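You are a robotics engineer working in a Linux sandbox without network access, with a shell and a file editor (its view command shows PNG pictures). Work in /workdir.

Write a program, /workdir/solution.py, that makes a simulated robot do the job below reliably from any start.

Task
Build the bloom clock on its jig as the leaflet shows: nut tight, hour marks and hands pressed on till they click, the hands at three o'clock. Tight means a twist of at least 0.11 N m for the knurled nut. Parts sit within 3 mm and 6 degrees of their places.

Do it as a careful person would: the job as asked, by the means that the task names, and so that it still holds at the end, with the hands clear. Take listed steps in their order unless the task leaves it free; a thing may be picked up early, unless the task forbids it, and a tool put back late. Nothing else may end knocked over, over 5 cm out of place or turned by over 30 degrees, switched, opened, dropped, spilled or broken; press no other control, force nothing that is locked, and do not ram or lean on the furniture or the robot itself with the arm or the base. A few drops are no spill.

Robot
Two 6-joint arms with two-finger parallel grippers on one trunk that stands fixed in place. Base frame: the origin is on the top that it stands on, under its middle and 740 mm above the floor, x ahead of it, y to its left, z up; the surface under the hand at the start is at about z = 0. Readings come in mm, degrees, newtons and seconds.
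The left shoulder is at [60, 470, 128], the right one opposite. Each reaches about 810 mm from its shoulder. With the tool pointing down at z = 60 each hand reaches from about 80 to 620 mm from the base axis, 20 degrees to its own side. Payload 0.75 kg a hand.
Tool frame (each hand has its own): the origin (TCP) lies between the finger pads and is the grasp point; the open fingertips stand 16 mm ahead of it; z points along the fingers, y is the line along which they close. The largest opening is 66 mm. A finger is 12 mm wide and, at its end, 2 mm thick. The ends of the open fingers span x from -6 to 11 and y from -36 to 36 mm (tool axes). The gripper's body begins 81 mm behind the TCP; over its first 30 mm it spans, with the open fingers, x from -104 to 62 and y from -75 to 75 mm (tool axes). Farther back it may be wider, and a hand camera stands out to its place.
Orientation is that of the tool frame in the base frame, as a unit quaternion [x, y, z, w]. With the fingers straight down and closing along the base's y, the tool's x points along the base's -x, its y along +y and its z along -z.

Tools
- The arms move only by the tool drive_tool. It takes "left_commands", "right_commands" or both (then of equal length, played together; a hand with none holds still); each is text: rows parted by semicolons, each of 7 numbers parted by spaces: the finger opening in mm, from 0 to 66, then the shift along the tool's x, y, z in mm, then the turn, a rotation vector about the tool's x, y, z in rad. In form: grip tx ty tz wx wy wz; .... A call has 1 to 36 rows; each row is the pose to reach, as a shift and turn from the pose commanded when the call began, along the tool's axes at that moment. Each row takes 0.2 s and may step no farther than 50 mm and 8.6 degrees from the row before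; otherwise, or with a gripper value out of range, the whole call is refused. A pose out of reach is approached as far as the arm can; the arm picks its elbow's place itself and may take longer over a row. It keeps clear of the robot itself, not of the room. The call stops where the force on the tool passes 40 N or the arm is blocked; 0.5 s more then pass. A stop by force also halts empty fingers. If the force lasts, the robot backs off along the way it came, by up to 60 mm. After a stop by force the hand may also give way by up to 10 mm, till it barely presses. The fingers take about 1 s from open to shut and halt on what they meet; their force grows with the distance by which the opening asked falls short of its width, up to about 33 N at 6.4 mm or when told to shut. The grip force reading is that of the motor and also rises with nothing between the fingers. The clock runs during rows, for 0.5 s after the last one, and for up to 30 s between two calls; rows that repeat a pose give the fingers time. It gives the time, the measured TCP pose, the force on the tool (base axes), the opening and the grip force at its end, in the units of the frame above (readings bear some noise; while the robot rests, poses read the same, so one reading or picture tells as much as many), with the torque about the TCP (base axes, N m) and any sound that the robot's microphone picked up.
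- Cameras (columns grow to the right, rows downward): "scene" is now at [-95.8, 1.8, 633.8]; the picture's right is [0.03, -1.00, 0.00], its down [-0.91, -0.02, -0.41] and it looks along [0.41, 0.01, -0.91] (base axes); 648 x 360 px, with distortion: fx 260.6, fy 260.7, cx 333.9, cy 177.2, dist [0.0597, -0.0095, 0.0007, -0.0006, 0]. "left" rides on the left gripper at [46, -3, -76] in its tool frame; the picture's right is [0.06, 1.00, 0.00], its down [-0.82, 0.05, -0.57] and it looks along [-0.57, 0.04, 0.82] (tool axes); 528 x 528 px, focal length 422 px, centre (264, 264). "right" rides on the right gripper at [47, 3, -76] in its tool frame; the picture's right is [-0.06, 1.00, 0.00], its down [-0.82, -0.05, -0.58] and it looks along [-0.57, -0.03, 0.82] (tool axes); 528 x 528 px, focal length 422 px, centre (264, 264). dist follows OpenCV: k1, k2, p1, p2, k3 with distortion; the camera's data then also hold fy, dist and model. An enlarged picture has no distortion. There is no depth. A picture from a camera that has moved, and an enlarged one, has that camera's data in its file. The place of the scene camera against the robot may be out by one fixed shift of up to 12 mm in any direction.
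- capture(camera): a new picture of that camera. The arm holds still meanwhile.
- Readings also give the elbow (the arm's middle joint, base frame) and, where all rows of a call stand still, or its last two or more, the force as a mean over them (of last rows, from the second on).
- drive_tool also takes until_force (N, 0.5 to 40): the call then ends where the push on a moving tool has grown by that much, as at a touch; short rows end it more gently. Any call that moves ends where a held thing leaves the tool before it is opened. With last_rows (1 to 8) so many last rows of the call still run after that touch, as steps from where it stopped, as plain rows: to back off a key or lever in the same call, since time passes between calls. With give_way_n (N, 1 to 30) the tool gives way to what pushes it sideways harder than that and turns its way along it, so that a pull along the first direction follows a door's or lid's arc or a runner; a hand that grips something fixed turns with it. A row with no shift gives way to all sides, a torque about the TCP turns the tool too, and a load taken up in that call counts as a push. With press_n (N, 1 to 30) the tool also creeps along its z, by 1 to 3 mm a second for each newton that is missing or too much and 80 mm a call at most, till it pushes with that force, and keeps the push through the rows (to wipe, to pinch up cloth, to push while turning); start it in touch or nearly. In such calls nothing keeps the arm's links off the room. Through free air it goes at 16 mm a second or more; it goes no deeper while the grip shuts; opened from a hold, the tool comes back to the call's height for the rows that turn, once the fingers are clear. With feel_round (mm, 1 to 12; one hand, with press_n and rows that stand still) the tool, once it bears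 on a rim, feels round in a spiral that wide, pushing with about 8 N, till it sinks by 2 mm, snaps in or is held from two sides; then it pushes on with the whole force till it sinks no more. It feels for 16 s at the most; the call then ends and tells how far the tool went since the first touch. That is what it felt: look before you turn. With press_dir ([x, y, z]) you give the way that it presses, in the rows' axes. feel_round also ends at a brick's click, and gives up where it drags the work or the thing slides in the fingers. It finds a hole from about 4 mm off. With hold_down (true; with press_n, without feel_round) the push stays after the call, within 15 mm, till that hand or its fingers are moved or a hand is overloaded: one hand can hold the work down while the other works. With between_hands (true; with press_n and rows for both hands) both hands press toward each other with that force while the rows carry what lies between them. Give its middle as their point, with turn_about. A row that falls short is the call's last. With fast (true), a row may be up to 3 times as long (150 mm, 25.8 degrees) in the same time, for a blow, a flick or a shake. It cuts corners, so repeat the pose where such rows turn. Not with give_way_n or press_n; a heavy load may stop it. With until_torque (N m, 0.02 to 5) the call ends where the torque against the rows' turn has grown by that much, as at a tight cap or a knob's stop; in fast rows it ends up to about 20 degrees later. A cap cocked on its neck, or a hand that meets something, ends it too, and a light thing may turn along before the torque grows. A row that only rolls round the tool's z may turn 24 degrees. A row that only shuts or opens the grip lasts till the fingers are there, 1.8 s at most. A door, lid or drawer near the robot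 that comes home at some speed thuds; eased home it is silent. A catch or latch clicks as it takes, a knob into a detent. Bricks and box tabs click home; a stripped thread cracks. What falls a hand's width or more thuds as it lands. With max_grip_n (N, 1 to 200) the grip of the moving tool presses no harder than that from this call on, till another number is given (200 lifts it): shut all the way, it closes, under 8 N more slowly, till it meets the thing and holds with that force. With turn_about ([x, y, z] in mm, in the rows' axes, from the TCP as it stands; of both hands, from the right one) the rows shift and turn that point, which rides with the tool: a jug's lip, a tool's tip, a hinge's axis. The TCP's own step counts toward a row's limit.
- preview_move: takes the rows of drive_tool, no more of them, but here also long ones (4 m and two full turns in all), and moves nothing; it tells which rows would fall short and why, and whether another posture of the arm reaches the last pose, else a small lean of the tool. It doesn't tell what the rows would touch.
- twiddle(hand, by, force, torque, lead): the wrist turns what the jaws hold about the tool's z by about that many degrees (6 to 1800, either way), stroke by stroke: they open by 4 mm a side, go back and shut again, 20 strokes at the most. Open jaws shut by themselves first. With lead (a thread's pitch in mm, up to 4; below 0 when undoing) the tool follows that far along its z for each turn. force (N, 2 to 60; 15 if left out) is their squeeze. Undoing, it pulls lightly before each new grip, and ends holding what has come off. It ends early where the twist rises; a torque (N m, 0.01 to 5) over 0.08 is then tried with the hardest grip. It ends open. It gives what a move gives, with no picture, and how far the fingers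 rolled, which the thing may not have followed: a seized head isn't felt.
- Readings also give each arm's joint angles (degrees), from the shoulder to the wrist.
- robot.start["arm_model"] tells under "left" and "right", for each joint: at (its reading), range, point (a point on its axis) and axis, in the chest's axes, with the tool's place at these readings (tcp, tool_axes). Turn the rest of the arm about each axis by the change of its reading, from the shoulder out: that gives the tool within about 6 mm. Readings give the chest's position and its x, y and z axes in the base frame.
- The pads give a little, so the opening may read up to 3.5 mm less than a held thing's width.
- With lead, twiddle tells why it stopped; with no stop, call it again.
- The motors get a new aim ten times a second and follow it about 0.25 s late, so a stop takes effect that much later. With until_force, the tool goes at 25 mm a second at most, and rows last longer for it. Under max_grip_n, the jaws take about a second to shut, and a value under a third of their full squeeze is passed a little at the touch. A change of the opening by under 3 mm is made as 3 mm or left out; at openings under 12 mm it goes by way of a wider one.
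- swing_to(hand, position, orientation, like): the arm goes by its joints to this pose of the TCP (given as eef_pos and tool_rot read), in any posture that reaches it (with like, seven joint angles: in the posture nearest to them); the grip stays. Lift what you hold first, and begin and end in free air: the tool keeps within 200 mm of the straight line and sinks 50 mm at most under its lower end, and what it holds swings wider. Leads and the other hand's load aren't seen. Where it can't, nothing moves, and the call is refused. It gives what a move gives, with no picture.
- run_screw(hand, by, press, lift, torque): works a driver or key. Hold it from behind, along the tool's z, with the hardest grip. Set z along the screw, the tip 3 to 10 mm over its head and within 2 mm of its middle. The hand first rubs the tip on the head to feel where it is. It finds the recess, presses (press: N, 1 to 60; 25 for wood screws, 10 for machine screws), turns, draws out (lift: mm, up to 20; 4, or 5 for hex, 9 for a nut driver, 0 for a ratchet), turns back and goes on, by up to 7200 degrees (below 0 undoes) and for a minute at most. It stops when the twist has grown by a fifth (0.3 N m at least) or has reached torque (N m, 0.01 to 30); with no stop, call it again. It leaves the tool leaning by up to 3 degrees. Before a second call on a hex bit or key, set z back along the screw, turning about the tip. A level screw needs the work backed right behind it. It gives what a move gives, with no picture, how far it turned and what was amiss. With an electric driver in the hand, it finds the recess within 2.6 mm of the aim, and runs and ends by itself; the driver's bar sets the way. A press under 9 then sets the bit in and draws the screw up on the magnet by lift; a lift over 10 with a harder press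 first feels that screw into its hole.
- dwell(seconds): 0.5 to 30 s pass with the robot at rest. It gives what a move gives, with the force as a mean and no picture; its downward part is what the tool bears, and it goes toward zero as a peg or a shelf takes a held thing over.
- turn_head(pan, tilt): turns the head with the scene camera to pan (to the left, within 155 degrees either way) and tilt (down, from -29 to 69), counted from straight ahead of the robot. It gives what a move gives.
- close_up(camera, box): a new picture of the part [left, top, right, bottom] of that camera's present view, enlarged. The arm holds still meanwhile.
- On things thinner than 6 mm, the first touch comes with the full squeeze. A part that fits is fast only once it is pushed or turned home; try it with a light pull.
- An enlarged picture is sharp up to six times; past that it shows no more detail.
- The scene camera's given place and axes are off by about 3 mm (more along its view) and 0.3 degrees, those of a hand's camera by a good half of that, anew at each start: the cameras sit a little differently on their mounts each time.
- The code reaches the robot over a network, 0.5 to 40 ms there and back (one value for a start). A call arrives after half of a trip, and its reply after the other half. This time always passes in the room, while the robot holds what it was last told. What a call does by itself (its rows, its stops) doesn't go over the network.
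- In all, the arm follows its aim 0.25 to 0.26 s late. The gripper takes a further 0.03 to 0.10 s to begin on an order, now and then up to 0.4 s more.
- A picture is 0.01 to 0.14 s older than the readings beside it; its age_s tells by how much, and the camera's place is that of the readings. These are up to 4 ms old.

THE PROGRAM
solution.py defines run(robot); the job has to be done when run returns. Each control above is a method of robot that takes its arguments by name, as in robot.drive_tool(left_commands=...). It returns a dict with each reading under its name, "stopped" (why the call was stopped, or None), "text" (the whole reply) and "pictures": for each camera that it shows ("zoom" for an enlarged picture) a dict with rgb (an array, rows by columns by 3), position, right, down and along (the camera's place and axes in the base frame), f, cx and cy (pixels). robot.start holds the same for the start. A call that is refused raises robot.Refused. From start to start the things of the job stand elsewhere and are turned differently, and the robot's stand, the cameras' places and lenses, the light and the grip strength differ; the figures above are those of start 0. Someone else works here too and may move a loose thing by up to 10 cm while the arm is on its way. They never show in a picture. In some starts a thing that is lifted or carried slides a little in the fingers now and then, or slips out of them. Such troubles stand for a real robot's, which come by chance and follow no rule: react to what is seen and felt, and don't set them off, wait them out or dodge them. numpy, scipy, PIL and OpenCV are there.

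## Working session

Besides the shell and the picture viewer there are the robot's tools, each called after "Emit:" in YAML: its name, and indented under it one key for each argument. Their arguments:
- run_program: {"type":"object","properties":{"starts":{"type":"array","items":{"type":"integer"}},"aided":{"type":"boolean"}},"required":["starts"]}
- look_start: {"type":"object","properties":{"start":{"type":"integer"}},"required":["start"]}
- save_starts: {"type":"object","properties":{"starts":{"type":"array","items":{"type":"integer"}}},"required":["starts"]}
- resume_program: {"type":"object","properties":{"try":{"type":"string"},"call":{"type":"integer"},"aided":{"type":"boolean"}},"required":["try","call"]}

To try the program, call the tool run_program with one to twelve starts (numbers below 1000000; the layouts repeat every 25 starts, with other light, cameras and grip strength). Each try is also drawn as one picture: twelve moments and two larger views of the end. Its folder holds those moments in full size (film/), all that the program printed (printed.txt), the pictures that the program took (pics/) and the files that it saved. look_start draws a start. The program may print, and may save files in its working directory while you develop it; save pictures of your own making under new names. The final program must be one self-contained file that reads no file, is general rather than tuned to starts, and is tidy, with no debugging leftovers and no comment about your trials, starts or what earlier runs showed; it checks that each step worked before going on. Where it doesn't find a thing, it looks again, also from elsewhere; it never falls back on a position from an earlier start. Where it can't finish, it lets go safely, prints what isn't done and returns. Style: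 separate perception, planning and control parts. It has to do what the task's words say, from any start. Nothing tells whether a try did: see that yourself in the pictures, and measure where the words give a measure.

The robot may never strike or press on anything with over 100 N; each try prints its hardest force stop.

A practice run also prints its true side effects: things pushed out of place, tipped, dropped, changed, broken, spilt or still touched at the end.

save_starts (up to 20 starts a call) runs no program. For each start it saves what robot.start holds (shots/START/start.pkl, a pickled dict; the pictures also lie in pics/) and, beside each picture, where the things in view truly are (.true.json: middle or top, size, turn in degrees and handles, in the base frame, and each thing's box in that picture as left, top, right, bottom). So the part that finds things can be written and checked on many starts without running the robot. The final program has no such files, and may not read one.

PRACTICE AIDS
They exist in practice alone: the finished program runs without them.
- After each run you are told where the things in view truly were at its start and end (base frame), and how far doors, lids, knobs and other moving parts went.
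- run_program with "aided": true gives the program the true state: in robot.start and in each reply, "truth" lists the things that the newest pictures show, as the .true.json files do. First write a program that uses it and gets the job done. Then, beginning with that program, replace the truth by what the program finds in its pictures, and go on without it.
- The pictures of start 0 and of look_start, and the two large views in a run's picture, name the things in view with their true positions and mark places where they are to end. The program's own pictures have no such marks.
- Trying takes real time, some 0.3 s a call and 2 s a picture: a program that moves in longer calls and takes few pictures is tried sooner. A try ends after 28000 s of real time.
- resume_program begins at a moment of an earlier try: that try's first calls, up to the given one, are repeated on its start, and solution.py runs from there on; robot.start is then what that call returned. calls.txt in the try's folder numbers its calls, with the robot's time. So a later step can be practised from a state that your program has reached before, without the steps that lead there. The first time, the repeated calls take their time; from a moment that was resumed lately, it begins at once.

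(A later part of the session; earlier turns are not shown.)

```bash
cd /workdir && cat src/a_head.py src/b_dims.py src/c_geometry.py src/d_view.py
```

```text
"""Builds the bloom clock on its jig.

Lengths are in mm, angles in degrees, forces in N. Poses are 4 x 4 matrices in the base frame.
The parts of this file: dimensions, geometry, perception, calibration, planning, control, the job.
"""
from collections import namedtuple
from contextlib import suppress
from functools import lru_cache, partial
from itertools import product

import cv2
import numpy as np
from scipy.optimize import least_squares
from scipy.spatial.transform import Rotation

# ======================================================================================
# Dimensions of the robot and of the kit
# ======================================================================================

SHOULDER = {"left": np.array([60.0, 470.0, 128.0]), "right": np.array([60.0, -470.0, 128.0])}
JOINT_SENSE = {"left": np.array([-1, 1, 1, -1, 1, -1]), "right": np.ones(6)}
UPPER_ARM = np.array([59.55, 0.0, 300.0])
FOREARM = 300.0
WRIST_TO_TCP = 200.0
# The ranges in which the joints are used; the elbow and the wrist always stay bent.
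JOINT_LOW = np.array([-120, -90, 56, -110, 20, -172])
JOINT_HIGH = np.array([150, 66, 168, 110, 120, 172])
WIDE_OPEN = 66.0
CAMERA_PLACE = {"left": np.array([46.44, -2.77, -76.1]), "right": np.array([46.44, 2.77, -76.1])}
FINGERTIP_Z = 16.0
FINGERTIPS = np.array([3.45, 0.0, FINGERTIP_Z])
# Sections of a finger: height over its end, least and most x, inner and outer y beyond half the opening.
FINGER = np.array([[0, -1.6, 8.5, -0.2, 1.2], [70, -28, 27, 7, 30], [92, -20, 20, 7, 30]])
# The rest of a hand as boxes in its tool frame: rail, camera, bracket, wrist.
HAND_BOXES = [((-42, -78, -105), (30, 78, -74)), ((20, -14, -102), (62, 14, -74)),
              ((-106, -31, -148), (-30, 31, -92)), ((-45, -33, -235), (35, 33, -100))]
LINK_RADIUS = 40.0

# The part of the table on which the kit may lie.
BENCH_LOW, BENCH_HIGH = np.array([-10.0, -610.0]), np.array([680.0, 330.0])
LEAFLET_HALF_WIDTH, LEAFLET_HEIGHT, LEAFLET_LEAN = 215.0, 270.0, 33.0
BOARD_HALF, BOARD_TOP = (57.0, 92.5), 12.0
BOARD_POST = np.array([0.0, -74.5, 0.0])

# The jig's frame lies on the table under its middle, with x toward twelve o'clock.
JIG_RADIUS, JIG_TOP = 95.0, 12.0
JIG_SCREWS = np.array([[0, 62.1, 13.0], [0, -62.1, 13.0]])
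POST_CIRCLE, POST_RADIUS, POST_TOP = 84.0, 5.0, 58.8
NEST_OUTER, NEST_INNER, NEST_GAP, NEST_FLOOR, NEST_TOP = 33.9, 28.75, 14.2, 40.0, 48.5

FACE_RADIUS = 90.0
FACE_THICKNESS = 6.0
FACE_REST_RADIUS, FACE_REST_TOP = 70.0, 45.0
# The face's frame lies in its painted side, with x toward twelve o'clock.
HOUR_HOLES = np.array([[74 * np.cos(hour * np.pi / 6), -74 * np.sin(hour * np.pi / 6), 0] for hour in range(12)])
RING_RADII = {"large mark": (4.4, 6.0), "small mark": (2.9, 4.5)}
HOUR_SIZE = ["small mark" if hour % 3 else "large mark" for hour in range(12)]

# How pink the painting is near the rim, every half hour from twelve on, as on the leaflet.
PINKNESS = np.array([0, 0, 1, 1, 1, 1, 1, 8, 3, 3, 7, 9, 7, 0, 1, 0, 2, 4, 6, 3, 0, 1, 0, 0])

# A part's frame lies in the middle of its foot, with z up its axis; a clock hand points along x.
Part = namedtuple("Part", "kind frame")
# The round pieces of each part, as (radius, height) of their edges from the foot up.
PIECES = {
    "small mark": [[(1.7, 0), (2.7, 1), (2.7, 5)], [(6.5, 5), (6.5, 12.8), (5.3, 14)]],
    "large mark": [[(3.2, 0), (4.2, 1), (4.2, 5)], [(9.5, 5), (9.5, 12.8), (8.3, 14)]],
    "washer": [[(12.7, 0), (13, 0.3), (13, 2.7), (12.7, 3)]],
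    "nut": [[(11, 0), (11, 8.5), (10.5, 9)]],
    "hour hand": [[(7, 0), (7, 7.7), (6.7, 8)]],
    "minute hand": [[(7, 0), (7, 7.7), (6.7, 8)]],
    "movement": [[(4, 16), (4, 32.7), (3, 34.7)], [(2.5, 34.7), (2.5, 42.6), (1.9, 43.3)], [(1.5, 43.3), (1.5, 49.3), (0.9, 50)]],
}
BORE = {"washer": 4.45, "nut": 4.33, "hour hand": 2.75, "minute hand": 1.7}
BLADE_LENGTH = {"hour hand": 48.0, "minute hand": 68.0}
BLADE_HALF_WIDTH = {"hour hand": 5.5, "minute hand": 4.25}
MARKS = ("small mark", "large mark")
ROUND = (*MARKS, "washer", "nut")
# Where a part is gripped: its width there, the height of that piece's middle, how far down the fingertips
# may reach, and the squeeze.
Grip = namedtuple("Grip", "width middle lowest squeeze")
GRIPS = {"small mark": Grip(13, 9.5, 6.8, 200), "large mark": Grip(19, 9.5, 6.8, 200), "washer": Grip(26, 1.5, 0.7, 6),
         "nut": Grip(22, 4.5, 2.2, 200), "hour hand": Grip(14, 4, 2.6, 200), "minute hand": Grip(14, 4, 2.6, 200),
         "movement": Grip(8, 25, 20, 200)}
CASE_HALF, CASE_TOP = 28.0, 16.0
MARK_PIN = 5.0
# The heights over its seat at which a part meets something that it has to slip into or onto, and how true it must be there.
GATES = {"small mark": [(5.0, 0.35)], "large mark": [(5.0, 0.35)], "movement": [(8.5, 0.35)], "washer": [(34.0, 1.0), (18.7, 0.4)],
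         "nut": [(25.0, 1.0), (9.7, 0.4)], "hour hand": [(15.0, 0.6), (8.3, 0.3)], "minute hand": [(7.0, 0.3)]}
# How high over its seat a part comes to rest before it is pressed or screwed on.
LOOSE_HEIGHT = {"small mark": 1.0, "large mark": 1.0, "movement": 0.0, "washer": 0.0, "nut": 6.1, "hour hand": 1.0, "minute hand": 1.0}
# The heights of the seats over the movement's foot.
SEAT_HEIGHT = {"washer": 16.0, "nut": 25.0, "hour hand": 35.0, "minute hand": 43.3}
FACE_HEIGHT = NEST_FLOOR + 25.0
NUT_TWIST = 0.24
WASHER_REST = 21.0



# ======================================================================================
# Geometry and arm kinematics
# ======================================================================================

UP = np.array([0.0, 0.0, 1.0])
TOOL_DOWN = np.diag([-1.0, 1.0, -1.0])


class Trouble(Exception):
    """A step did not work out."""


class Stopped(Trouble):
    """An arm was stopped on its way."""


def rot_x(degrees):
    c, s = np.cos(np.radians(degrees)), np.sin(np.radians(degrees))
    return np.array([[1, 0, 0], [0, c, -s], [0, s, c]])


def rot_y(degrees):
    c, s = np.cos(np.radians(degrees)), np.sin(np.radians(degrees))
    return np.array([[c, 0, s], [0, 1, 0], [-s, 0, c]])


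def rot_z(degrees):
    c, s = np.cos(np.radians(degrees)), np.sin(np.radians(degrees))
    return np.array([[c, -s, 0], [s, c, 0], [0, 0, 1]])


def pose(position=(0, 0, 0), rotation=None):
    matrix = np.eye(4)
    matrix[:3, 3] = position
    if rotation is not None:
        matrix[:3, :3] = rotation
    return matrix


def inverse(frame):
    return pose(-frame[:3, 3] @ frame[:3, :3], frame[:3, :3].T)


def apply(frame, points):
    return np.asarray(points, float) @ frame[:3, :3].T + frame[:3, 3]


def shifted(frame, shift):
    return pose(frame[:3, 3] + shift, frame[:3, :3])


def nudge(vector):
    """The pose given by three shifts and a rotation vector in degrees."""
    return pose(vector[:3], cv2.Rodrigues(np.radians(np.asarray(vector[3:], float)))[0])


def turn_vector(rotation):
    return np.degrees(Rotation.from_matrix(rotation).as_rotvec())


def unit(vector):
    return vector / np.maximum(np.linalg.norm(vector, axis=-1, keepdims=True), 1e-9)


def wrap(degrees, period=360.0):
    return (degrees + period / 2) % period - period / 2


def heading(vector):
    return np.degrees(np.arctan2(vector[1], vector[0]))


def angle_between(a, b):
    return np.degrees(np.arccos(np.clip(unit(np.asarray(a, float)) @ unit(np.asarray(b, float)), -1, 1)))


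def swing_onto(a, b):
    """The least rotation that takes direction a to direction b."""
    return nudge(np.r_[0, 0, 0, unit(np.cross(a, b)) * angle_between(a, b)])[:3, :3]


def flat_distance(a, b):
    return float(np.hypot(a[0] - b[0], a[1] - b[1]))


def circle(radius, height=0.0, count=48):
    angles = np.arange(count) * 2 * np.pi / count
    return np.c_[radius * np.cos(angles), radius * np.sin(angles), np.full(count, height)]


def box_corners(low, high):
    return np.array(list(product(*zip(low, high))), float)


def middle_of(part):
    return apply(part.frame, GRIPS[part.kind].middle * UP)


def blend(start, end, share):
    """The pose that lies this share of the straight way from start to end."""
    turn = turn_vector(start[:3, :3].T @ end[:3, :3])
    return shifted(start @ nudge(np.r_[0, 0, 0, turn * share]), (end[:3, 3] - start[:3, 3]) * share)


def arm_chain(base, joints):
    """Elbow, wrist and tool pose for six joint angles; an arm's base is the fixed frame at its shoulder."""
    waist = base[:3, :3] @ rot_z(joints[0])
    elbow = base[:3, 3] + waist @ rot_y(joints[1]) @ UPPER_ARM
    forearm = waist @ rot_y(joints[1] + joints[2])
    wrist = elbow + FOREARM * forearm[:, 2]
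    tool = forearm @ rot_z(joints[3]) @ rot_y(joints[4]) @ rot_z(joints[5])
    return elbow, wrist, pose(wrist + WRIST_TO_TCP * tool[:, 2], tool)


def tool_pose(base, joints):
    return arm_chain(base, joints)[2]


def joints_for(base, tool):
    """The joint angles, elbow up and wrist bent down, that reach a tool pose; None if it is too far away."""
    tool = inverse(base) @ tool
    wrist = tool[:3, 3] - WRIST_TO_TCP * tool[:3, 2]
    upper, span = np.linalg.norm(UPPER_ARM), np.linalg.norm(wrist)
    if not abs(upper - FOREARM) < span < upper + FOREARM:
        return None
    crank = np.degrees(np.arctan2(UPPER_ARM[0], UPPER_ARM[2]))
    at_shoulder = np.degrees(np.arccos((upper ** 2 + span ** 2 - FOREARM ** 2) / (2 * upper * span)))
    at_elbow = np.degrees(np.arccos((upper ** 2 + FOREARM ** 2 - span ** 2) / (2 * upper * FOREARM)))
    arm = [heading(wrist), angle_between(wrist, UP) - at_shoulder - crank, 180 - at_elbow + crank]
    hand = (rot_z(arm[0]) @ rot_y(arm[1] + arm[2])).T @ tool[:3, :3]
    return np.array(arm + [heading(hand[:, 2]), angle_between(hand[:, 2], UP), heading([-hand[2, 0], hand[2, 1]])])


def joint_axes(base, joints):
    """A point on each joint's axis, and each axis."""
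    elbow, wrist, tool = arm_chain(base, joints)
    waist = base[:3, :3] @ rot_z(joints[0])
    forearm = waist @ rot_y(joints[1] + joints[2]) @ rot_z(joints[3])
    points = np.array([base[:3, 3], base[:3, 3], elbow, wrist, wrist, wrist])
    return points, np.array([waist[:, 2], waist[:, 1], waist[:, 1], forearm[:, 2], forearm[:, 1], tool[:3, 2]])


def joint_torques(base, joints, point, force):
    """What a force at a point of the hand does to each joint, in N m."""
    points, axes = joint_axes(base, joints)
    return (np.cross(point - points, force) * axes).sum(1) / 1000


def levers(base, joints):
    """How far, in metres, the weight of the forearm and hand lies from each joint, as that joint feels it."""
    elbow, wrist, tool = arm_chain(base, joints)
    at_hand = joint_torques(base, joints, wrist + 100 * tool[:3, 2], -UP)
    return at_hand + joint_torques(base, joints, (elbow + wrist) / 2, -UP) * [0, 1, 1, 0, 0, 0]


def tool_turn(yaw, pitch=0.0):
    """Fingers down, the camera looking toward a heading; a pitch over 0 raises the camera's side."""
    return rot_z(yaw) @ TOOL_DOWN @ rot_y(pitch)

# ======================================================================================
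# Perception: pictures
# ======================================================================================

def stated_frame(picture):
    """The camera pose that comes with a picture."""
    axes = np.c_[picture["right"], picture["down"], picture["along"]]
    return pose(picture["position"], Rotation.from_matrix(axes).as_matrix())


class View:
    """A picture together with the pose of its camera."""

    def __init__(self, picture, frame):
        self.rgb = np.asarray(picture["rgb"], np.float32)
        self.size = np.array(self.rgb.shape[1::-1])
        self.focal = np.array([picture["f"], picture.get("fy", picture["f"])], float)
        self.centre = np.array([picture["cx"], picture["cy"]], float)
        self.lens = picture.get("dist")
        self.stated = stated_frame(picture)
        self.frame = frame
        self.covers = []
        self.channels = {}

    @property
    def eye(self):
        return self.frame[:3, 3]

    def depth(self, points):
        return (np.asarray(points, float) - self.eye) @ self.frame[:3, 2]

    def scale(self, point):
        """Pixels per mm at a point."""
        return self.focal[0] / max(self.depth(point), 1.0)

    def project(self, points):
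        local = (np.asarray(points, float) - self.eye) @ self.frame[:3, :3]
        flat = local[..., :2] / np.maximum(local[..., 2:], 1.0)
        if self.lens is not None:
            square = np.minimum((flat ** 2).sum(-1, keepdims=True), 4.0)
            flat = flat * (1 + self.lens[0] * square + self.lens[1] * square ** 2)
        return flat * self.focal + self.centre

    def shows(self, pixels, margin=0.0):
        return np.all((pixels > margin) & (pixels < self.size - margin), axis=-1)

    def hidden(self, points, covers=None):
        """Which points lie within the outline of a convex body: by default of a finger or what else is in the way."""
        pixels, result = self.project(points), np.zeros(len(points), bool)
        for corners in self.covers if covers is None else covers:
            hull = cv2.convexHull(self.project(corners).astype(np.float32))[:, 0]
            sides = np.roll(hull, -1, 0) - hull
            result |= np.all(((pixels[:, None] - hull) * sides[:, ::-1] * [-1, 1]).sum(2) > 0, axis=1)
        return result

    def ray(self, pixels):
        flat = (np.asarray(pixels, float) - self.centre) / self.focal
        return unit(np.concatenate([flat, np.ones_like(flat[..., :1])], -1)) @ self.frame[:3, :3].T

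    def on_plane(self, pixels, height):
        ray = self.ray(pixels)
        return self.eye + ray * (height - self.eye[2]) / ray[..., 2:]

    def sample(self, image, pixels, border=cv2.BORDER_REPLICATE):
        """Values of an image at a two-dimensional array of pixels."""
        pixels = np.clip(pixels - 0.5, -1e4, 1e4).astype(np.float32)
        return cv2.remap(image, pixels[..., 0], pixels[..., 1], cv2.INTER_LINEAR, borderMode=border)

    def flatten(self, image, frame, half, per_mm):
        """An image as it lies in the xy plane of a frame: rows along x, columns along y."""
        steps = np.arange(-round(half * per_mm), round(half * per_mm) + 1) / per_mm
        x, y = np.meshgrid(steps, steps, indexing="ij")
        shrink = self.scale(frame[:3, 3]) / per_mm
        if shrink > 1.5:
            image = cv2.GaussianBlur(image, (0, 0), 0.4 * shrink)
        return self.sample(image, self.project(apply(frame, np.stack([x, y, 0 * x], -1))), cv2.BORDER_CONSTANT)

    def channel(self, *weights):
        """A weighted sum of red, green and blue."""
        if weights not in self.channels:
            self.channels[weights] = self.rgb @ np.array(weights, np.float32)
        return self.channels[weights]


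def finger_covers(opening, margin=0.5):
    """The corners of both fingers in the tool frame, a little enlarged."""
    corners = np.concatenate([box_corners((least - margin, inner - margin, FINGERTIP_Z - height + margin),
                                          (most + margin, outer + margin, FINGERTIP_Z - height + margin))
                              for height, least, most, inner, outer in FINGER[:2]]) + [0, opening / 2, 0]
    return [corners, corners * [1, -1, 1]]


def peak(scores):
    """Where an array is highest, counted from its middle to a part of a cell, and how high."""
    row, column = np.unravel_index(np.argmax(scores), scores.shape)
    place = np.array([row, column], float)
    for axis, line, index in ((0, scores[:, column], row), (1, scores[row], column)):
        if 0 < index < len(line) - 1:
            before, at, after = line[index - 1:index + 2]
            place[axis] += 0.5 * (before - after) / min(before - 2 * at + after, -1e-9)
    return place - (np.array(scores.shape) - 1) / 2, float(scores[row, column])


def brightness(view):
    return view.channel(0.33, 0.34, 0.33)


def darkness(view):
    return view.channel(-0.33, -0.34, -0.33)


def woodness(view):
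    return view.channel(1, 0, -1.1)


def goldness(view):
    return view.channel(0, 1, -1.55)


def redness(view):
    return view.channel(1, -1.6, 0)


def tealness(view):
    return view.channel(-1.3, 0.7, 0.3)


def yellow_share(view):
    """Near 0 on the table, about 0.5 on wood and over 0.7 on gold."""
    return 1 - (view.rgb[..., 2] + 2) / (view.rgb[..., 0] + 2)


def table_colour(rgb):
    """The colour of what is grey in a picture that is mostly table."""
    pixels = np.asarray(rgb, np.float32)[::4, ::4].reshape(-1, 3)
    pixels = pixels[pixels.min(1) > 0.6 * np.percentile(pixels[pixels > 0], 70)]
    return np.median(pixels[pixels.min(1) > 0.72 * pixels.max(1)], 0)


def ring_kernel(inner, outer, surround, per_mm):
    """Responds to a ring that is brighter than the band round it."""
    steps = np.arange(-int((outer + surround + 1) * per_mm), int((outer + surround + 1) * per_mm) + 1) / per_mm
    radius = np.hypot(*np.meshgrid(steps, steps))

    def band(low, high):
        weight = np.clip((radius - low) * per_mm + 0.5, 0, 1) * np.clip((high - radius) * per_mm + 0.5, 0, 1)
        return weight / weight.sum()

    return (band(inner, outer) - band(outer, outer + surround)).astype(np.float32)


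def box_kernel(half, surround, turn, per_mm, front_only=False):
    """Responds to a turned rectangle that is brighter than the band round it, or than that before and beside it."""
    reach = int((np.hypot(*half) + 1.5 * surround) * per_mm)
    x, y = np.meshgrid(*[np.arange(-reach, reach + 1) / per_mm] * 2, indexing="ij")
    along, across, _ = np.moveaxis(np.stack([x, y, 0 * x], -1) @ rot_z(turn), -1, 0)
    outside = np.maximum(np.abs(along) - half[0], np.abs(across) - half[1])
    inner, outer = (np.clip((edge - outside) * per_mm + 0.5, 0, 1) for edge in (0, surround))
    band = (outer - inner) * ((along < half[0]) | (not front_only))
    return (inner / inner.sum() - band / band.sum()).astype(np.float32)


def overhead(views, low, high, per_mm):
    """Joins pictures from one place into one that looks straight down on the table, whose grey is made 100."""
    eye, size = views[0].eye, ((np.asarray(high) - low) * per_mm).astype(int)
    picture = {"position": eye, "right": [0, -1, 0], "down": [-1, 0, 0], "along": -UP, "f": per_mm * eye[2],
               "cx": (high[1] - eye[1]) * per_mm, "cy": (high[0] - eye[0]) * per_mm, "rgb": np.zeros((*size, 3))}
    joined = View(picture, stated_frame(picture))

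    def to_pixels(view):
        lens = [[view.focal[0], 0, view.centre[0] - 0.5], [0, view.focal[1], view.centre[1] - 0.5], [0, 0, 1]]
        return lens @ view.frame[:3, :3].T

    for view in views:
        warp, shape = to_pixels(joined) @ np.linalg.inv(to_pixels(view)), tuple(size[::-1].tolist())
        inside = cv2.warpPerspective(np.pad(np.ones(view.size[::-1] - 8, np.uint8), 4), warp, shape, flags=cv2.INTER_NEAREST)
        joined.rgb[inside > 0] = cv2.warpPerspective(view.rgb, warp, shape)[inside > 0]
    joined.rgb *= 100 / table_colour(joined.rgb)
    return joined
```

```bash
cd /workdir && cat src/d_zedges.py src/e_face.py src/f_survey.py
```

```text
# ======================================================================================
# Perception: fitting outlines to edges
# ======================================================================================
# An outline is a function of a view and a frame. It lists pairs of an image and of the edges to be seen in it.
# An edge is a point and a direction in that frame. A one-channel image is brighter on an edge's left.

LEAST_STEP = 4.0


def polygon_edges(corners, step, closed=True):
    """Edges at even steps along a polygon."""
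    corners = np.asarray(corners, float)
    if closed:
        corners = np.r_[corners, corners[:1]]
    sides = np.diff(corners, axis=0)
    lengths = np.linalg.norm(sides, axis=1)
    ends, count = np.cumsum(lengths), max(3, int(lengths.sum() / step))
    places = (np.arange(count) + 0.5) * ends[-1] / count
    side = np.searchsorted(ends, places)
    return np.stack([corners[side + 1] - unit(sides[side]) * (ends[side] - places)[:, None], unit(sides[side])], 1)


def circle_edges(radius, height, count):
    return np.stack([circle(radius, height, count), circle(1.0, 0.0, count) @ rot_z(-90)], 1)


def silhouette_edges(view, frame, corners, step, behind=()):
    """The edges that bound a convex body in a picture, but for those within the outline of other bodies."""
    pixels = view.project(apply(frame, corners)).astype(np.float32)
    edges = polygon_edges(corners[cv2.convexHull(pixels, clockwise=True, returnPoints=False).ravel()], step)
    return clear_of(view, frame, edges, behind)


def clear_of(view, frame, edges, bodies):
    return edges[~view.hidden(apply(frame, edges[:, 0]), [apply(frame, body) for body in bodies])]


def edges_in_sight(view, frame, edges):
    """Those edges that can be seen, with their pixels and their normals in the picture."""
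    points = apply(frame, edges[:, 0])
    pixels = view.project(points)
    along = unit(view.project(points + 0.01 * edges[:, 1] @ frame[:3, :3].T) - pixels)
    shown = view.shows(pixels, 3) & ~view.hidden(points)
    return edges[shown], pixels[shown], (along[:, ::-1] * [-1, 1])[shown]


def step_across(before, after):
    return np.linalg.norm(before - after, axis=2) if before.ndim == 3 else before - after


def search_outline(view, outline, frame, reach, grain=0.6):
    """Shifts a frame across the line of sight to where most of its outline meets a step; gives it and that share."""
    scale, steps = view.scale(frame[:3, 3]), np.arange(-int(reach / grain), int(reach / grain) + 1) * grain
    shifts = np.stack(np.meshgrid(steps, steps, indexing="ij"), -1).reshape(-1, 1, 2) * scale
    heights = []
    for image, edges in outline(view, frame):
        _, pixels, normals = edges_in_sight(view, frame, edges)
        if len(pixels):
            heights.append(step_across(*(view.sample(image, pixels + shifts + side * grain * scale * normals) for side in (-1, 1))))
    if not heights:
        return frame, 0.0
    place, share = peak(np.tanh(np.concatenate(heights, 1) / 16).mean(1).reshape(len(steps), -1))
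    pixel = view.project(frame[:3, 3]) + place * grain * scale
    return pose(view.eye + view.ray(pixel) * np.linalg.norm(frame[:3, 3] - view.eye), frame[:3, :3]), share


def sharpest_steps(view, image, pixels, normals, span):
    """Looks across edges, this many pixels either way, for the sharpest step: gives its pixel and its height."""
    steps = np.arange(-14, 15) * span / 12
    lines = pixels[:, None] + steps[:, None] * normals[:, None]
    along = (normals[:, ::-1] * [1, -1])[:, None]
    profiles = np.mean([view.sample(image, lines + aside * along) for aside in (-2, -1, 0, 1, 2)], 0)
    falls = step_across(profiles[:, :-3] + profiles[:, 1:-2], profiles[:, 2:-1] + profiles[:, 3:])
    middles = (steps[:-3] + steps[3:]) / 2
    best = 1 + np.argmax((falls * (1 - 0.4 * (middles / span) ** 2))[:, 1:-1], axis=1)
    before, at, after = (falls[np.arange(len(best)), best + side] for side in (-1, 0, 1))
    fine = np.clip(0.5 * (before - after) / np.minimum(before - 2 * at + after, -1e-9), -1, 1)
    return pixels + (middles[best] + fine * span / 12)[:, None] * normals, at


def fit_outline(views, outline, frame, spreads, reaches=(1.2, 0.6, 0.3)):
    """Moves a thing's frame till its outline lies on the edges in the pictures.

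    The spreads tell how far it may shift along each axis of the base frame, and turn about each of its own.
    Gives the frame and the share of the outline in sight that was met.
    """
    free, spreads = np.flatnonzero(spreads), np.asarray(spreads, float)
    expected, change = frame, np.zeros(6)

    def changed(values):
        change[free] = values
        return pose(expected[:3, 3] + change[:3], expected[:3, :3] @ nudge(change)[:3, :3])

    for reach in reaches:
        seen, in_sight = [], 0
        for view in views:
            scale = view.scale(frame[:3, 3])
            for image, edges in outline(view, frame):
                edges, pixels, normals = edges_in_sight(view, frame, edges)
                if len(edges):
                    found, heights = sharpest_steps(view, image, pixels, normals, max(reach * scale, 3.0))
                    clear = heights > LEAST_STEP
                    seen.append((view, edges[clear, 0], found[clear], normals[clear] / max(reach * scale / 5, 0.5)))
                    in_sight += len(edges)
        if sum(len(points) for _, points, _, _ in seen) < 10:
            return frame, 0.0

        def misses(values):
            moved = changed(values)
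            across = np.concatenate([((view.project(apply(moved, points)) - found) * weights).sum(1)
                                     for view, points, found, weights in seen])
            return np.r_[np.sign(across) * np.sqrt(np.log1p(across ** 2)), 1.5 * values / spreads[free]]

        fit = least_squares(misses, change[free], method="lm", max_nfev=12 * (len(free) + 1))
        frame = changed(fit.x)
    return frame, float((np.abs(fit.fun[:-len(free)]) < 1.6).sum() / in_sight)

# ======================================================================================
# Perception: the painted face
# ======================================================================================

def ring_image(view):
    return view.channel(0, 1.25, -1)


def search_face(view, guess, reach, variants):
    """Tries variants of a guessed pose, each shifted within reach; gives that at which most hour rings show."""
    per_mm, margin = 1.5, int(reach * 1.5)
    flat = view.flatten(ring_image(view), guess, reach + 100, per_mm)
    answers = {}
    for size, radii in RING_RADII.items():
        answer = np.clip(cv2.filter2D(flat, -1, ring_kernel(*radii, 1.3, per_mm)), -5, 20)
        answers[size] = cv2.GaussianBlur(cv2.dilate(answer, np.ones((3, 3))), (0, 0), 1.0)
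    eye, best = apply(inverse(guess), view.eye), (-np.inf,)
    for variant in variants:
        rays = apply(inverse(guess) @ variant, HOUR_HOLES) - eye
        cells = np.round(per_mm * np.clip(eye - rays * eye[2] / rays[:, 2:], -99, 99)[:, :2]).astype(int) + len(flat) // 2
        total = sum(answers[size][row - margin:row + margin + 1, column - margin:column + margin + 1]
                    for size, (row, column) in zip(HOUR_SIZE, cells))
        place, score = peak(total)
        if score > best[0]:
            best = (score, shifted(variant, guess[:3, :2] @ place / per_mm))
    return best[1]


def face_variants(view, guess, turns, tilts=(0,), scales=(1,)):
    """A guessed pose turned about its axis, tilted toward the camera, and moved along the line of sight."""
    sight = guess[:3, 3] - view.eye
    across = unit(np.cross(sight, UP))
    return [pose(view.eye + scale * sight, nudge(np.r_[0, 0, 0, tilt * across])[:3, :3] @ guess[:3, :3] @ rot_z(turn))
            for turn in turns for tilt in tilts for scale in scales]


def find_rings(view, face, hours, reach):
    """Pixels and strengths of the hour rings, each within reach of where the face's pose puts it."""
    image, pixels, strengths = ring_image(view), [], []
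    per_mm = 4.0
    if view.scale(face[:3, 3]) > 1.5 * per_mm:
        per_mm = view.scale(face[:3, 3]) / 1.4
    for hour in hours:
        kernel = ring_kernel(*RING_RADII[HOUR_SIZE[hour]], 1.3, per_mm)
        hole = face @ pose(HOUR_HOLES[hour])
        patch = view.flatten(image, hole, len(kernel) // 2 / per_mm + reach, per_mm)
        place, strength = peak(cv2.matchTemplate(patch, kernel, cv2.TM_CCORR))
        pixels.append(view.project(apply(hole, [*place / per_mm, 0])))
        strengths.append(strength if view.shows(pixels[-1], 7 * view.scale(hole[:3, 3])) and not view.hidden(apply(hole, circle(5, 0, 6))).any() else 0.0)
    return np.array(pixels), np.array(strengths)


def fit_face(view, face, least=6, reaches=(5, 2, 1)):
    """The face's pose from its hour rings, given a guess within a few mm; None if too few show."""
    hours = np.arange(12)
    for reach in reaches:
        pixels, strengths = find_rings(view, face, hours, reach)
        clear = strengths > max(10.0, 0.55 * np.sort(strengths)[-4])
        if clear.sum() < least:
            return None
        scale = view.scale(face[:3, 3])

        def misses(change):
            return (view.project(apply(face @ nudge(change), HOUR_HOLES[clear])) - pixels[clear]).ravel() / scale

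        fit = least_squares(misses, np.zeros(6), loss="cauchy", f_scale=0.08 * reach ** 1.5)
        face = face @ nudge(fit.x)
    return face if (np.hypot(*fit.fun.reshape(-1, 2).T) < 0.3).sum() >= least else None


def locate_hole(view, face, hour):
    """Where an hour's hole is: the likeliest point on the line of sight to its ring."""
    (pixel,), (strength,) = find_rings(view, face, [hour], 4)
    if strength < 10:
        raise Trouble("an hour's hole is not to be seen")
    ray = view.ray(pixel)
    weighted = ray * [1, 1, 4]
    return view.eye + ray * ((apply(face, HOUR_HOLES[hour]) - view.eye) @ weighted) / (ray @ weighted)


def face_upright(view, face):
    """Turns the face's frame by quarters till its x points to twelve, by the pink in the painting."""
    angles = -3.0 * (np.arange(120) - 2)
    points = np.array([[rot_z(angle)[:, 0] * radius for angle in angles] for radius in (62, 65, 83, 86)])
    pink = view.sample(view.channel(1, 0, -1), view.project(apply(face, points))).mean(0).reshape(24, 5).mean(1)
    likeness = [np.corrcoef(np.roll(pink, -6 * quarter), PINKNESS)[0, 1] for quarter in range(4)]
    return face @ pose(rotation=rot_z(-90 * int(np.argmax(likeness)))) if max(likeness) > 0.5 else None


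def spot_face(view, around, reach):
    """The middle of the face's ring of purple paint, to about a centimetre."""
    middle, per_mm = pose(around), 0.5
    red, green, blue = np.moveaxis(view.flatten(view.rgb, middle, reach + FACE_RADIUS, per_mm), -1, 0)
    paint = ((red > 1.3 * green + 3) & (blue > 1.15 * green + 2)).astype(np.float32)
    place, score = peak(cv2.filter2D(paint, -1, ring_kernel(55, FACE_RADIUS, 15, per_mm)))
    return apply(middle, [*place / per_mm, 0]) if score > 0.2 else None



# ======================================================================================
# Perception: finding things roughly, in an overhead picture in which the table's grey is 100
# ======================================================================================

BENCH_MIDDLE, BENCH_REACH = (BENCH_LOW + BENCH_HIGH) / 2, (BENCH_HIGH - BENCH_LOW).max() / 2


def best_match(view, image, height, kernels, per_mm, middle=BENCH_MIDDLE, reach=BENCH_REACH):
    """The level frame at which one of these kernels, listed by their turn, fits an image best, and how well."""
    rim = max(len(kernel) for kernel in kernels.values()) // 2
    flat = view.flatten(image.astype(np.float32), pose([*middle[:2], height]), reach + rim / per_mm, per_mm)
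    matches = {turn: peak(cv2.matchTemplate(flat, kernel, cv2.TM_CCORR)) for turn, kernel in kernels.items()}
    turn = max(matches, key=lambda turn: matches[turn][1])
    return pose([*middle[:2] + matches[turn][0] / per_mm, 0], rot_z(turn)), matches[turn][1]


def patches(view, mask, least, most):
    """The pixels of each patch in a mask whose area on the table lies between these, in square mm."""
    count, labels, stats, _ = cv2.connectedComponentsWithStats(mask.astype(np.uint8))
    for label in range(1, count):
        left, top, width, height, size = stats[label]
        if least < size / view.scale(view.on_plane([left, top], 0)) ** 2 < most:
            yield np.argwhere(labels[top:top + height, left:left + width] == label)[:, ::-1] + [left + 0.5, top + 0.5]


def values_at(image, pixels):
    return image[pixels[:, 1].astype(int), pixels[:, 0].astype(int)]


def tidied(mask, gaps, specks=1):
    """A mask with its narrow gaps filled and its narrow specks taken away; both widths are in pixels."""
    closed = cv2.morphologyEx(mask.astype(np.uint8), cv2.MORPH_CLOSE, cv2.getStructuringElement(cv2.MORPH_ELLIPSE, (gaps, gaps)))
    return cv2.morphologyEx(closed, cv2.MORPH_OPEN, cv2.getStructuringElement(cv2.MORPH_ELLIPSE, (specks, specks)))


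def wood_mask(view):
    return (yellow_share(view) > 0.25) & (view.rgb[..., 1] > 0.6 * view.rgb[..., 0])


def gold_mask(view):
    red, green, _ = np.moveaxis(view.rgb, -1, 0)
    share = yellow_share(view)
    return ((share > 0.61) | (share > 0.3) & (red > 190)) & (green > 0.5 * red)


def find_leaflet(view):
    """The frame in the middle of the leaflet's foot, with x pointing behind it, by its white margin."""
    kernels = {turn: box_kernel((5, LEAFLET_HALF_WIDTH), 12, turn, 0.4, front_only=True) for turn in range(-24, 25)}
    frame, score = best_match(view, np.clip(view.rgb.min(2) - 95, 0, 30), 0, kernels, 0.4)
    return frame @ pose([-10, 0, 0]) if score > 8 else None


def find_jig(view):
    """The jig's frame, by its round base and its two screws."""
    wood = wood_mask(view)
    frame, score = best_match(view, wood, JIG_TOP, {0: ring_kernel(0, JIG_RADIUS, 12, 0.5)}, 0.5)
    matches = [best_match(view, ~wood, screw[2], {0: ring_kernel(0, 4, 4, 2)}, 2, screw, 18) for screw in apply(frame, JIG_SCREWS)]
    left, right = (screw[:3, 3] for screw, _ in matches)
    if min(score, *(strength for _, strength in matches)) < 0.4 or abs(flat_distance(left, right) - 2 * JIG_SCREWS[0, 1]) > 6:
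        return None
    return pose((left + right) / 2, rot_z(heading(left - right) - 90))


def find_board(view, jig):
    """The frame of the board on which some of the parts are laid out."""
    wood = (yellow_share(view) > 0.25).astype(np.float32)
    cv2.fillConvexPoly(wood, view.project(apply(jig, circle(JIG_RADIUS + 3, JIG_TOP))).astype(np.int32), 0)
    kernels = {turn: box_kernel(np.add(BOARD_HALF, 3), 10, turn, 0.3) for turn in range(-42, 43, 3)}
    frame, score = best_match(view, wood, BOARD_TOP / 2, kernels, 0.3)
    if score < 0.55:
        return None
    corners = box_corners((-BOARD_HALF[0], -BOARD_HALF[1], 0), (*BOARD_HALF, BOARD_TOP))
    image = 100 * yellow_share(view).clip(0, 0.42)
    return fit_outline([view], lambda view, frame: [(image, silhouette_edges(view, frame, corners, 6))],
                       frame, (5, 5, 0, 0, 0, 3), (8, 4, 2))[0]


def find_movement(view, bench):
    """Gold with a dark square case round it."""
    dark = (brightness(view) < 62) & (view.rgb.min(2) > 0.65 * view.rgb.max(2))
    gold = tidied(gold_mask(view), 5)
    kernels = {turn: box_kernel((CASE_HALF + 2, CASE_HALF + 2), 10, turn, 0.5) for turn in range(-45, 45, 5)}
    cases = []
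    for pixels in patches(view, gold, 25, 400):
        foot = bench.foot_under(view, pixels.mean(0), 25)
        if view.flatten(dark.astype(np.float32), pose(foot + CASE_TOP * UP), 20, 0.5).mean() > 0.55:
            cases.append((*best_match(view, dark | gold, foot[2] + CASE_TOP / 2, kernels, 0.5, foot, 14), foot[2]))
    return [Part("movement", shifted(frame, height * UP)) for frame, score, height in cases if score > 0.4][:1]


def find_marks(view, bench):
    """Gold patches, the largest first, each taken to stand upright."""
    sized = []
    for pixels in patches(view, tidied(gold_mask(view), 5, 7), 75, 900):
        foot = bench.foot_under(view, pixels.mean(0), 9)
        if bench.on_board(foot, 8):
            foot = view.on_plane(pixels.mean(0), BOARD_TOP - MARK_PIN + 9) - 9 * UP
        slant = flat_distance(foot, view.eye) / view.eye[2]
        sized.append((len(pixels) / view.scale(foot) ** 2 / (195 + 130 * slant), foot))
    return [Part("large mark" if size > 1 else "small mark", pose(foot)) for size, foot in sorted(sized, key=lambda item: -item[0])]


def find_washer(view, bench):
    washers = []
    for pixels in patches(view, (redness(view) > 20) & (yellow_share(view) > 0.62), 250, 900):
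        foot = view.on_plane(pixels.mean(0), WASHER_REST + 1.5) - 1.5 * UP
        if bench.board is None or flat_distance(foot, apply(bench.board, BOARD_POST)) > 12:
            foot = bench.foot_under(view, pixels.mean(0), 1.5)
        washers.append(Part("washer", pose(foot)))
    return washers


def find_hands(view, bench):
    """Teal patches: the hub is where one is thickest, the tip lies farthest from it."""
    mask, hands = (tealness(view) > 22) & (view.rgb[..., 0] < 0.5 * view.rgb[..., 1]), []
    thickness = cv2.distanceTransform(tidied(mask, 13), cv2.DIST_L2, 5)
    for pixels in patches(view, mask, 220, 1100):
        depth = values_at(thickness, pixels)
        hub = bench.foot_under(view, pixels[depth > 0.8 * depth.max()].mean(0), 4)
        reaches = view.on_plane(pixels, hub[2] + 1) - hub
        tip = reaches[np.argmax(np.linalg.norm(reaches, axis=1))]
        kind = min(BLADE_LENGTH, key=lambda kind: abs(BLADE_LENGTH[kind] - 2 - np.linalg.norm(tip)))
        hands.append(Part(kind, pose(hub, rot_z(heading(tip)))))
    return hands


def find_nut(view, bench):
    """Dark bores with an even grey ring round them, the clearest first."""
    per_mm, light = view.scale(np.zeros(3)), brightness(view)
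    grey = (view.rgb.min(2) > 0.75 * view.rgb.max(2)) & (light > 62)
    ring, bore = (np.maximum(ring_kernel(*radii, 1, per_mm), 0) for radii in ((5.5, 9.5), (0, 3.4)))
    shade = cv2.filter2D(light, -1, bore) / (cv2.filter2D(light, -1, ring) + 1)
    likely = (shade < 0.5) & (cv2.filter2D(grey.astype(np.float32), -1, ring) > 0.9)
    spots = sorted(patches(view, likely, 0, 60), key=lambda pixels: values_at(shade, pixels).min())
    return [Part("nut", pose(bench.foot_under(view, pixels.mean(0), 9))) for pixels in spots]


def find_parts(view, bench):
    """All that looks like a part of the kit and lies where one can."""
    cases = find_movement(view, bench)
    others = [part for find in (find_marks, find_washer, find_hands, find_nut) for part in find(view, bench)
              if not any(flat_distance(part.frame[:3, 3], case.frame[:3, 3]) < 1.2 * CASE_HALF for case in cases)]
    return [part for part in cases + others if bench.may_lie_at(part.frame[:3, 3])]
```

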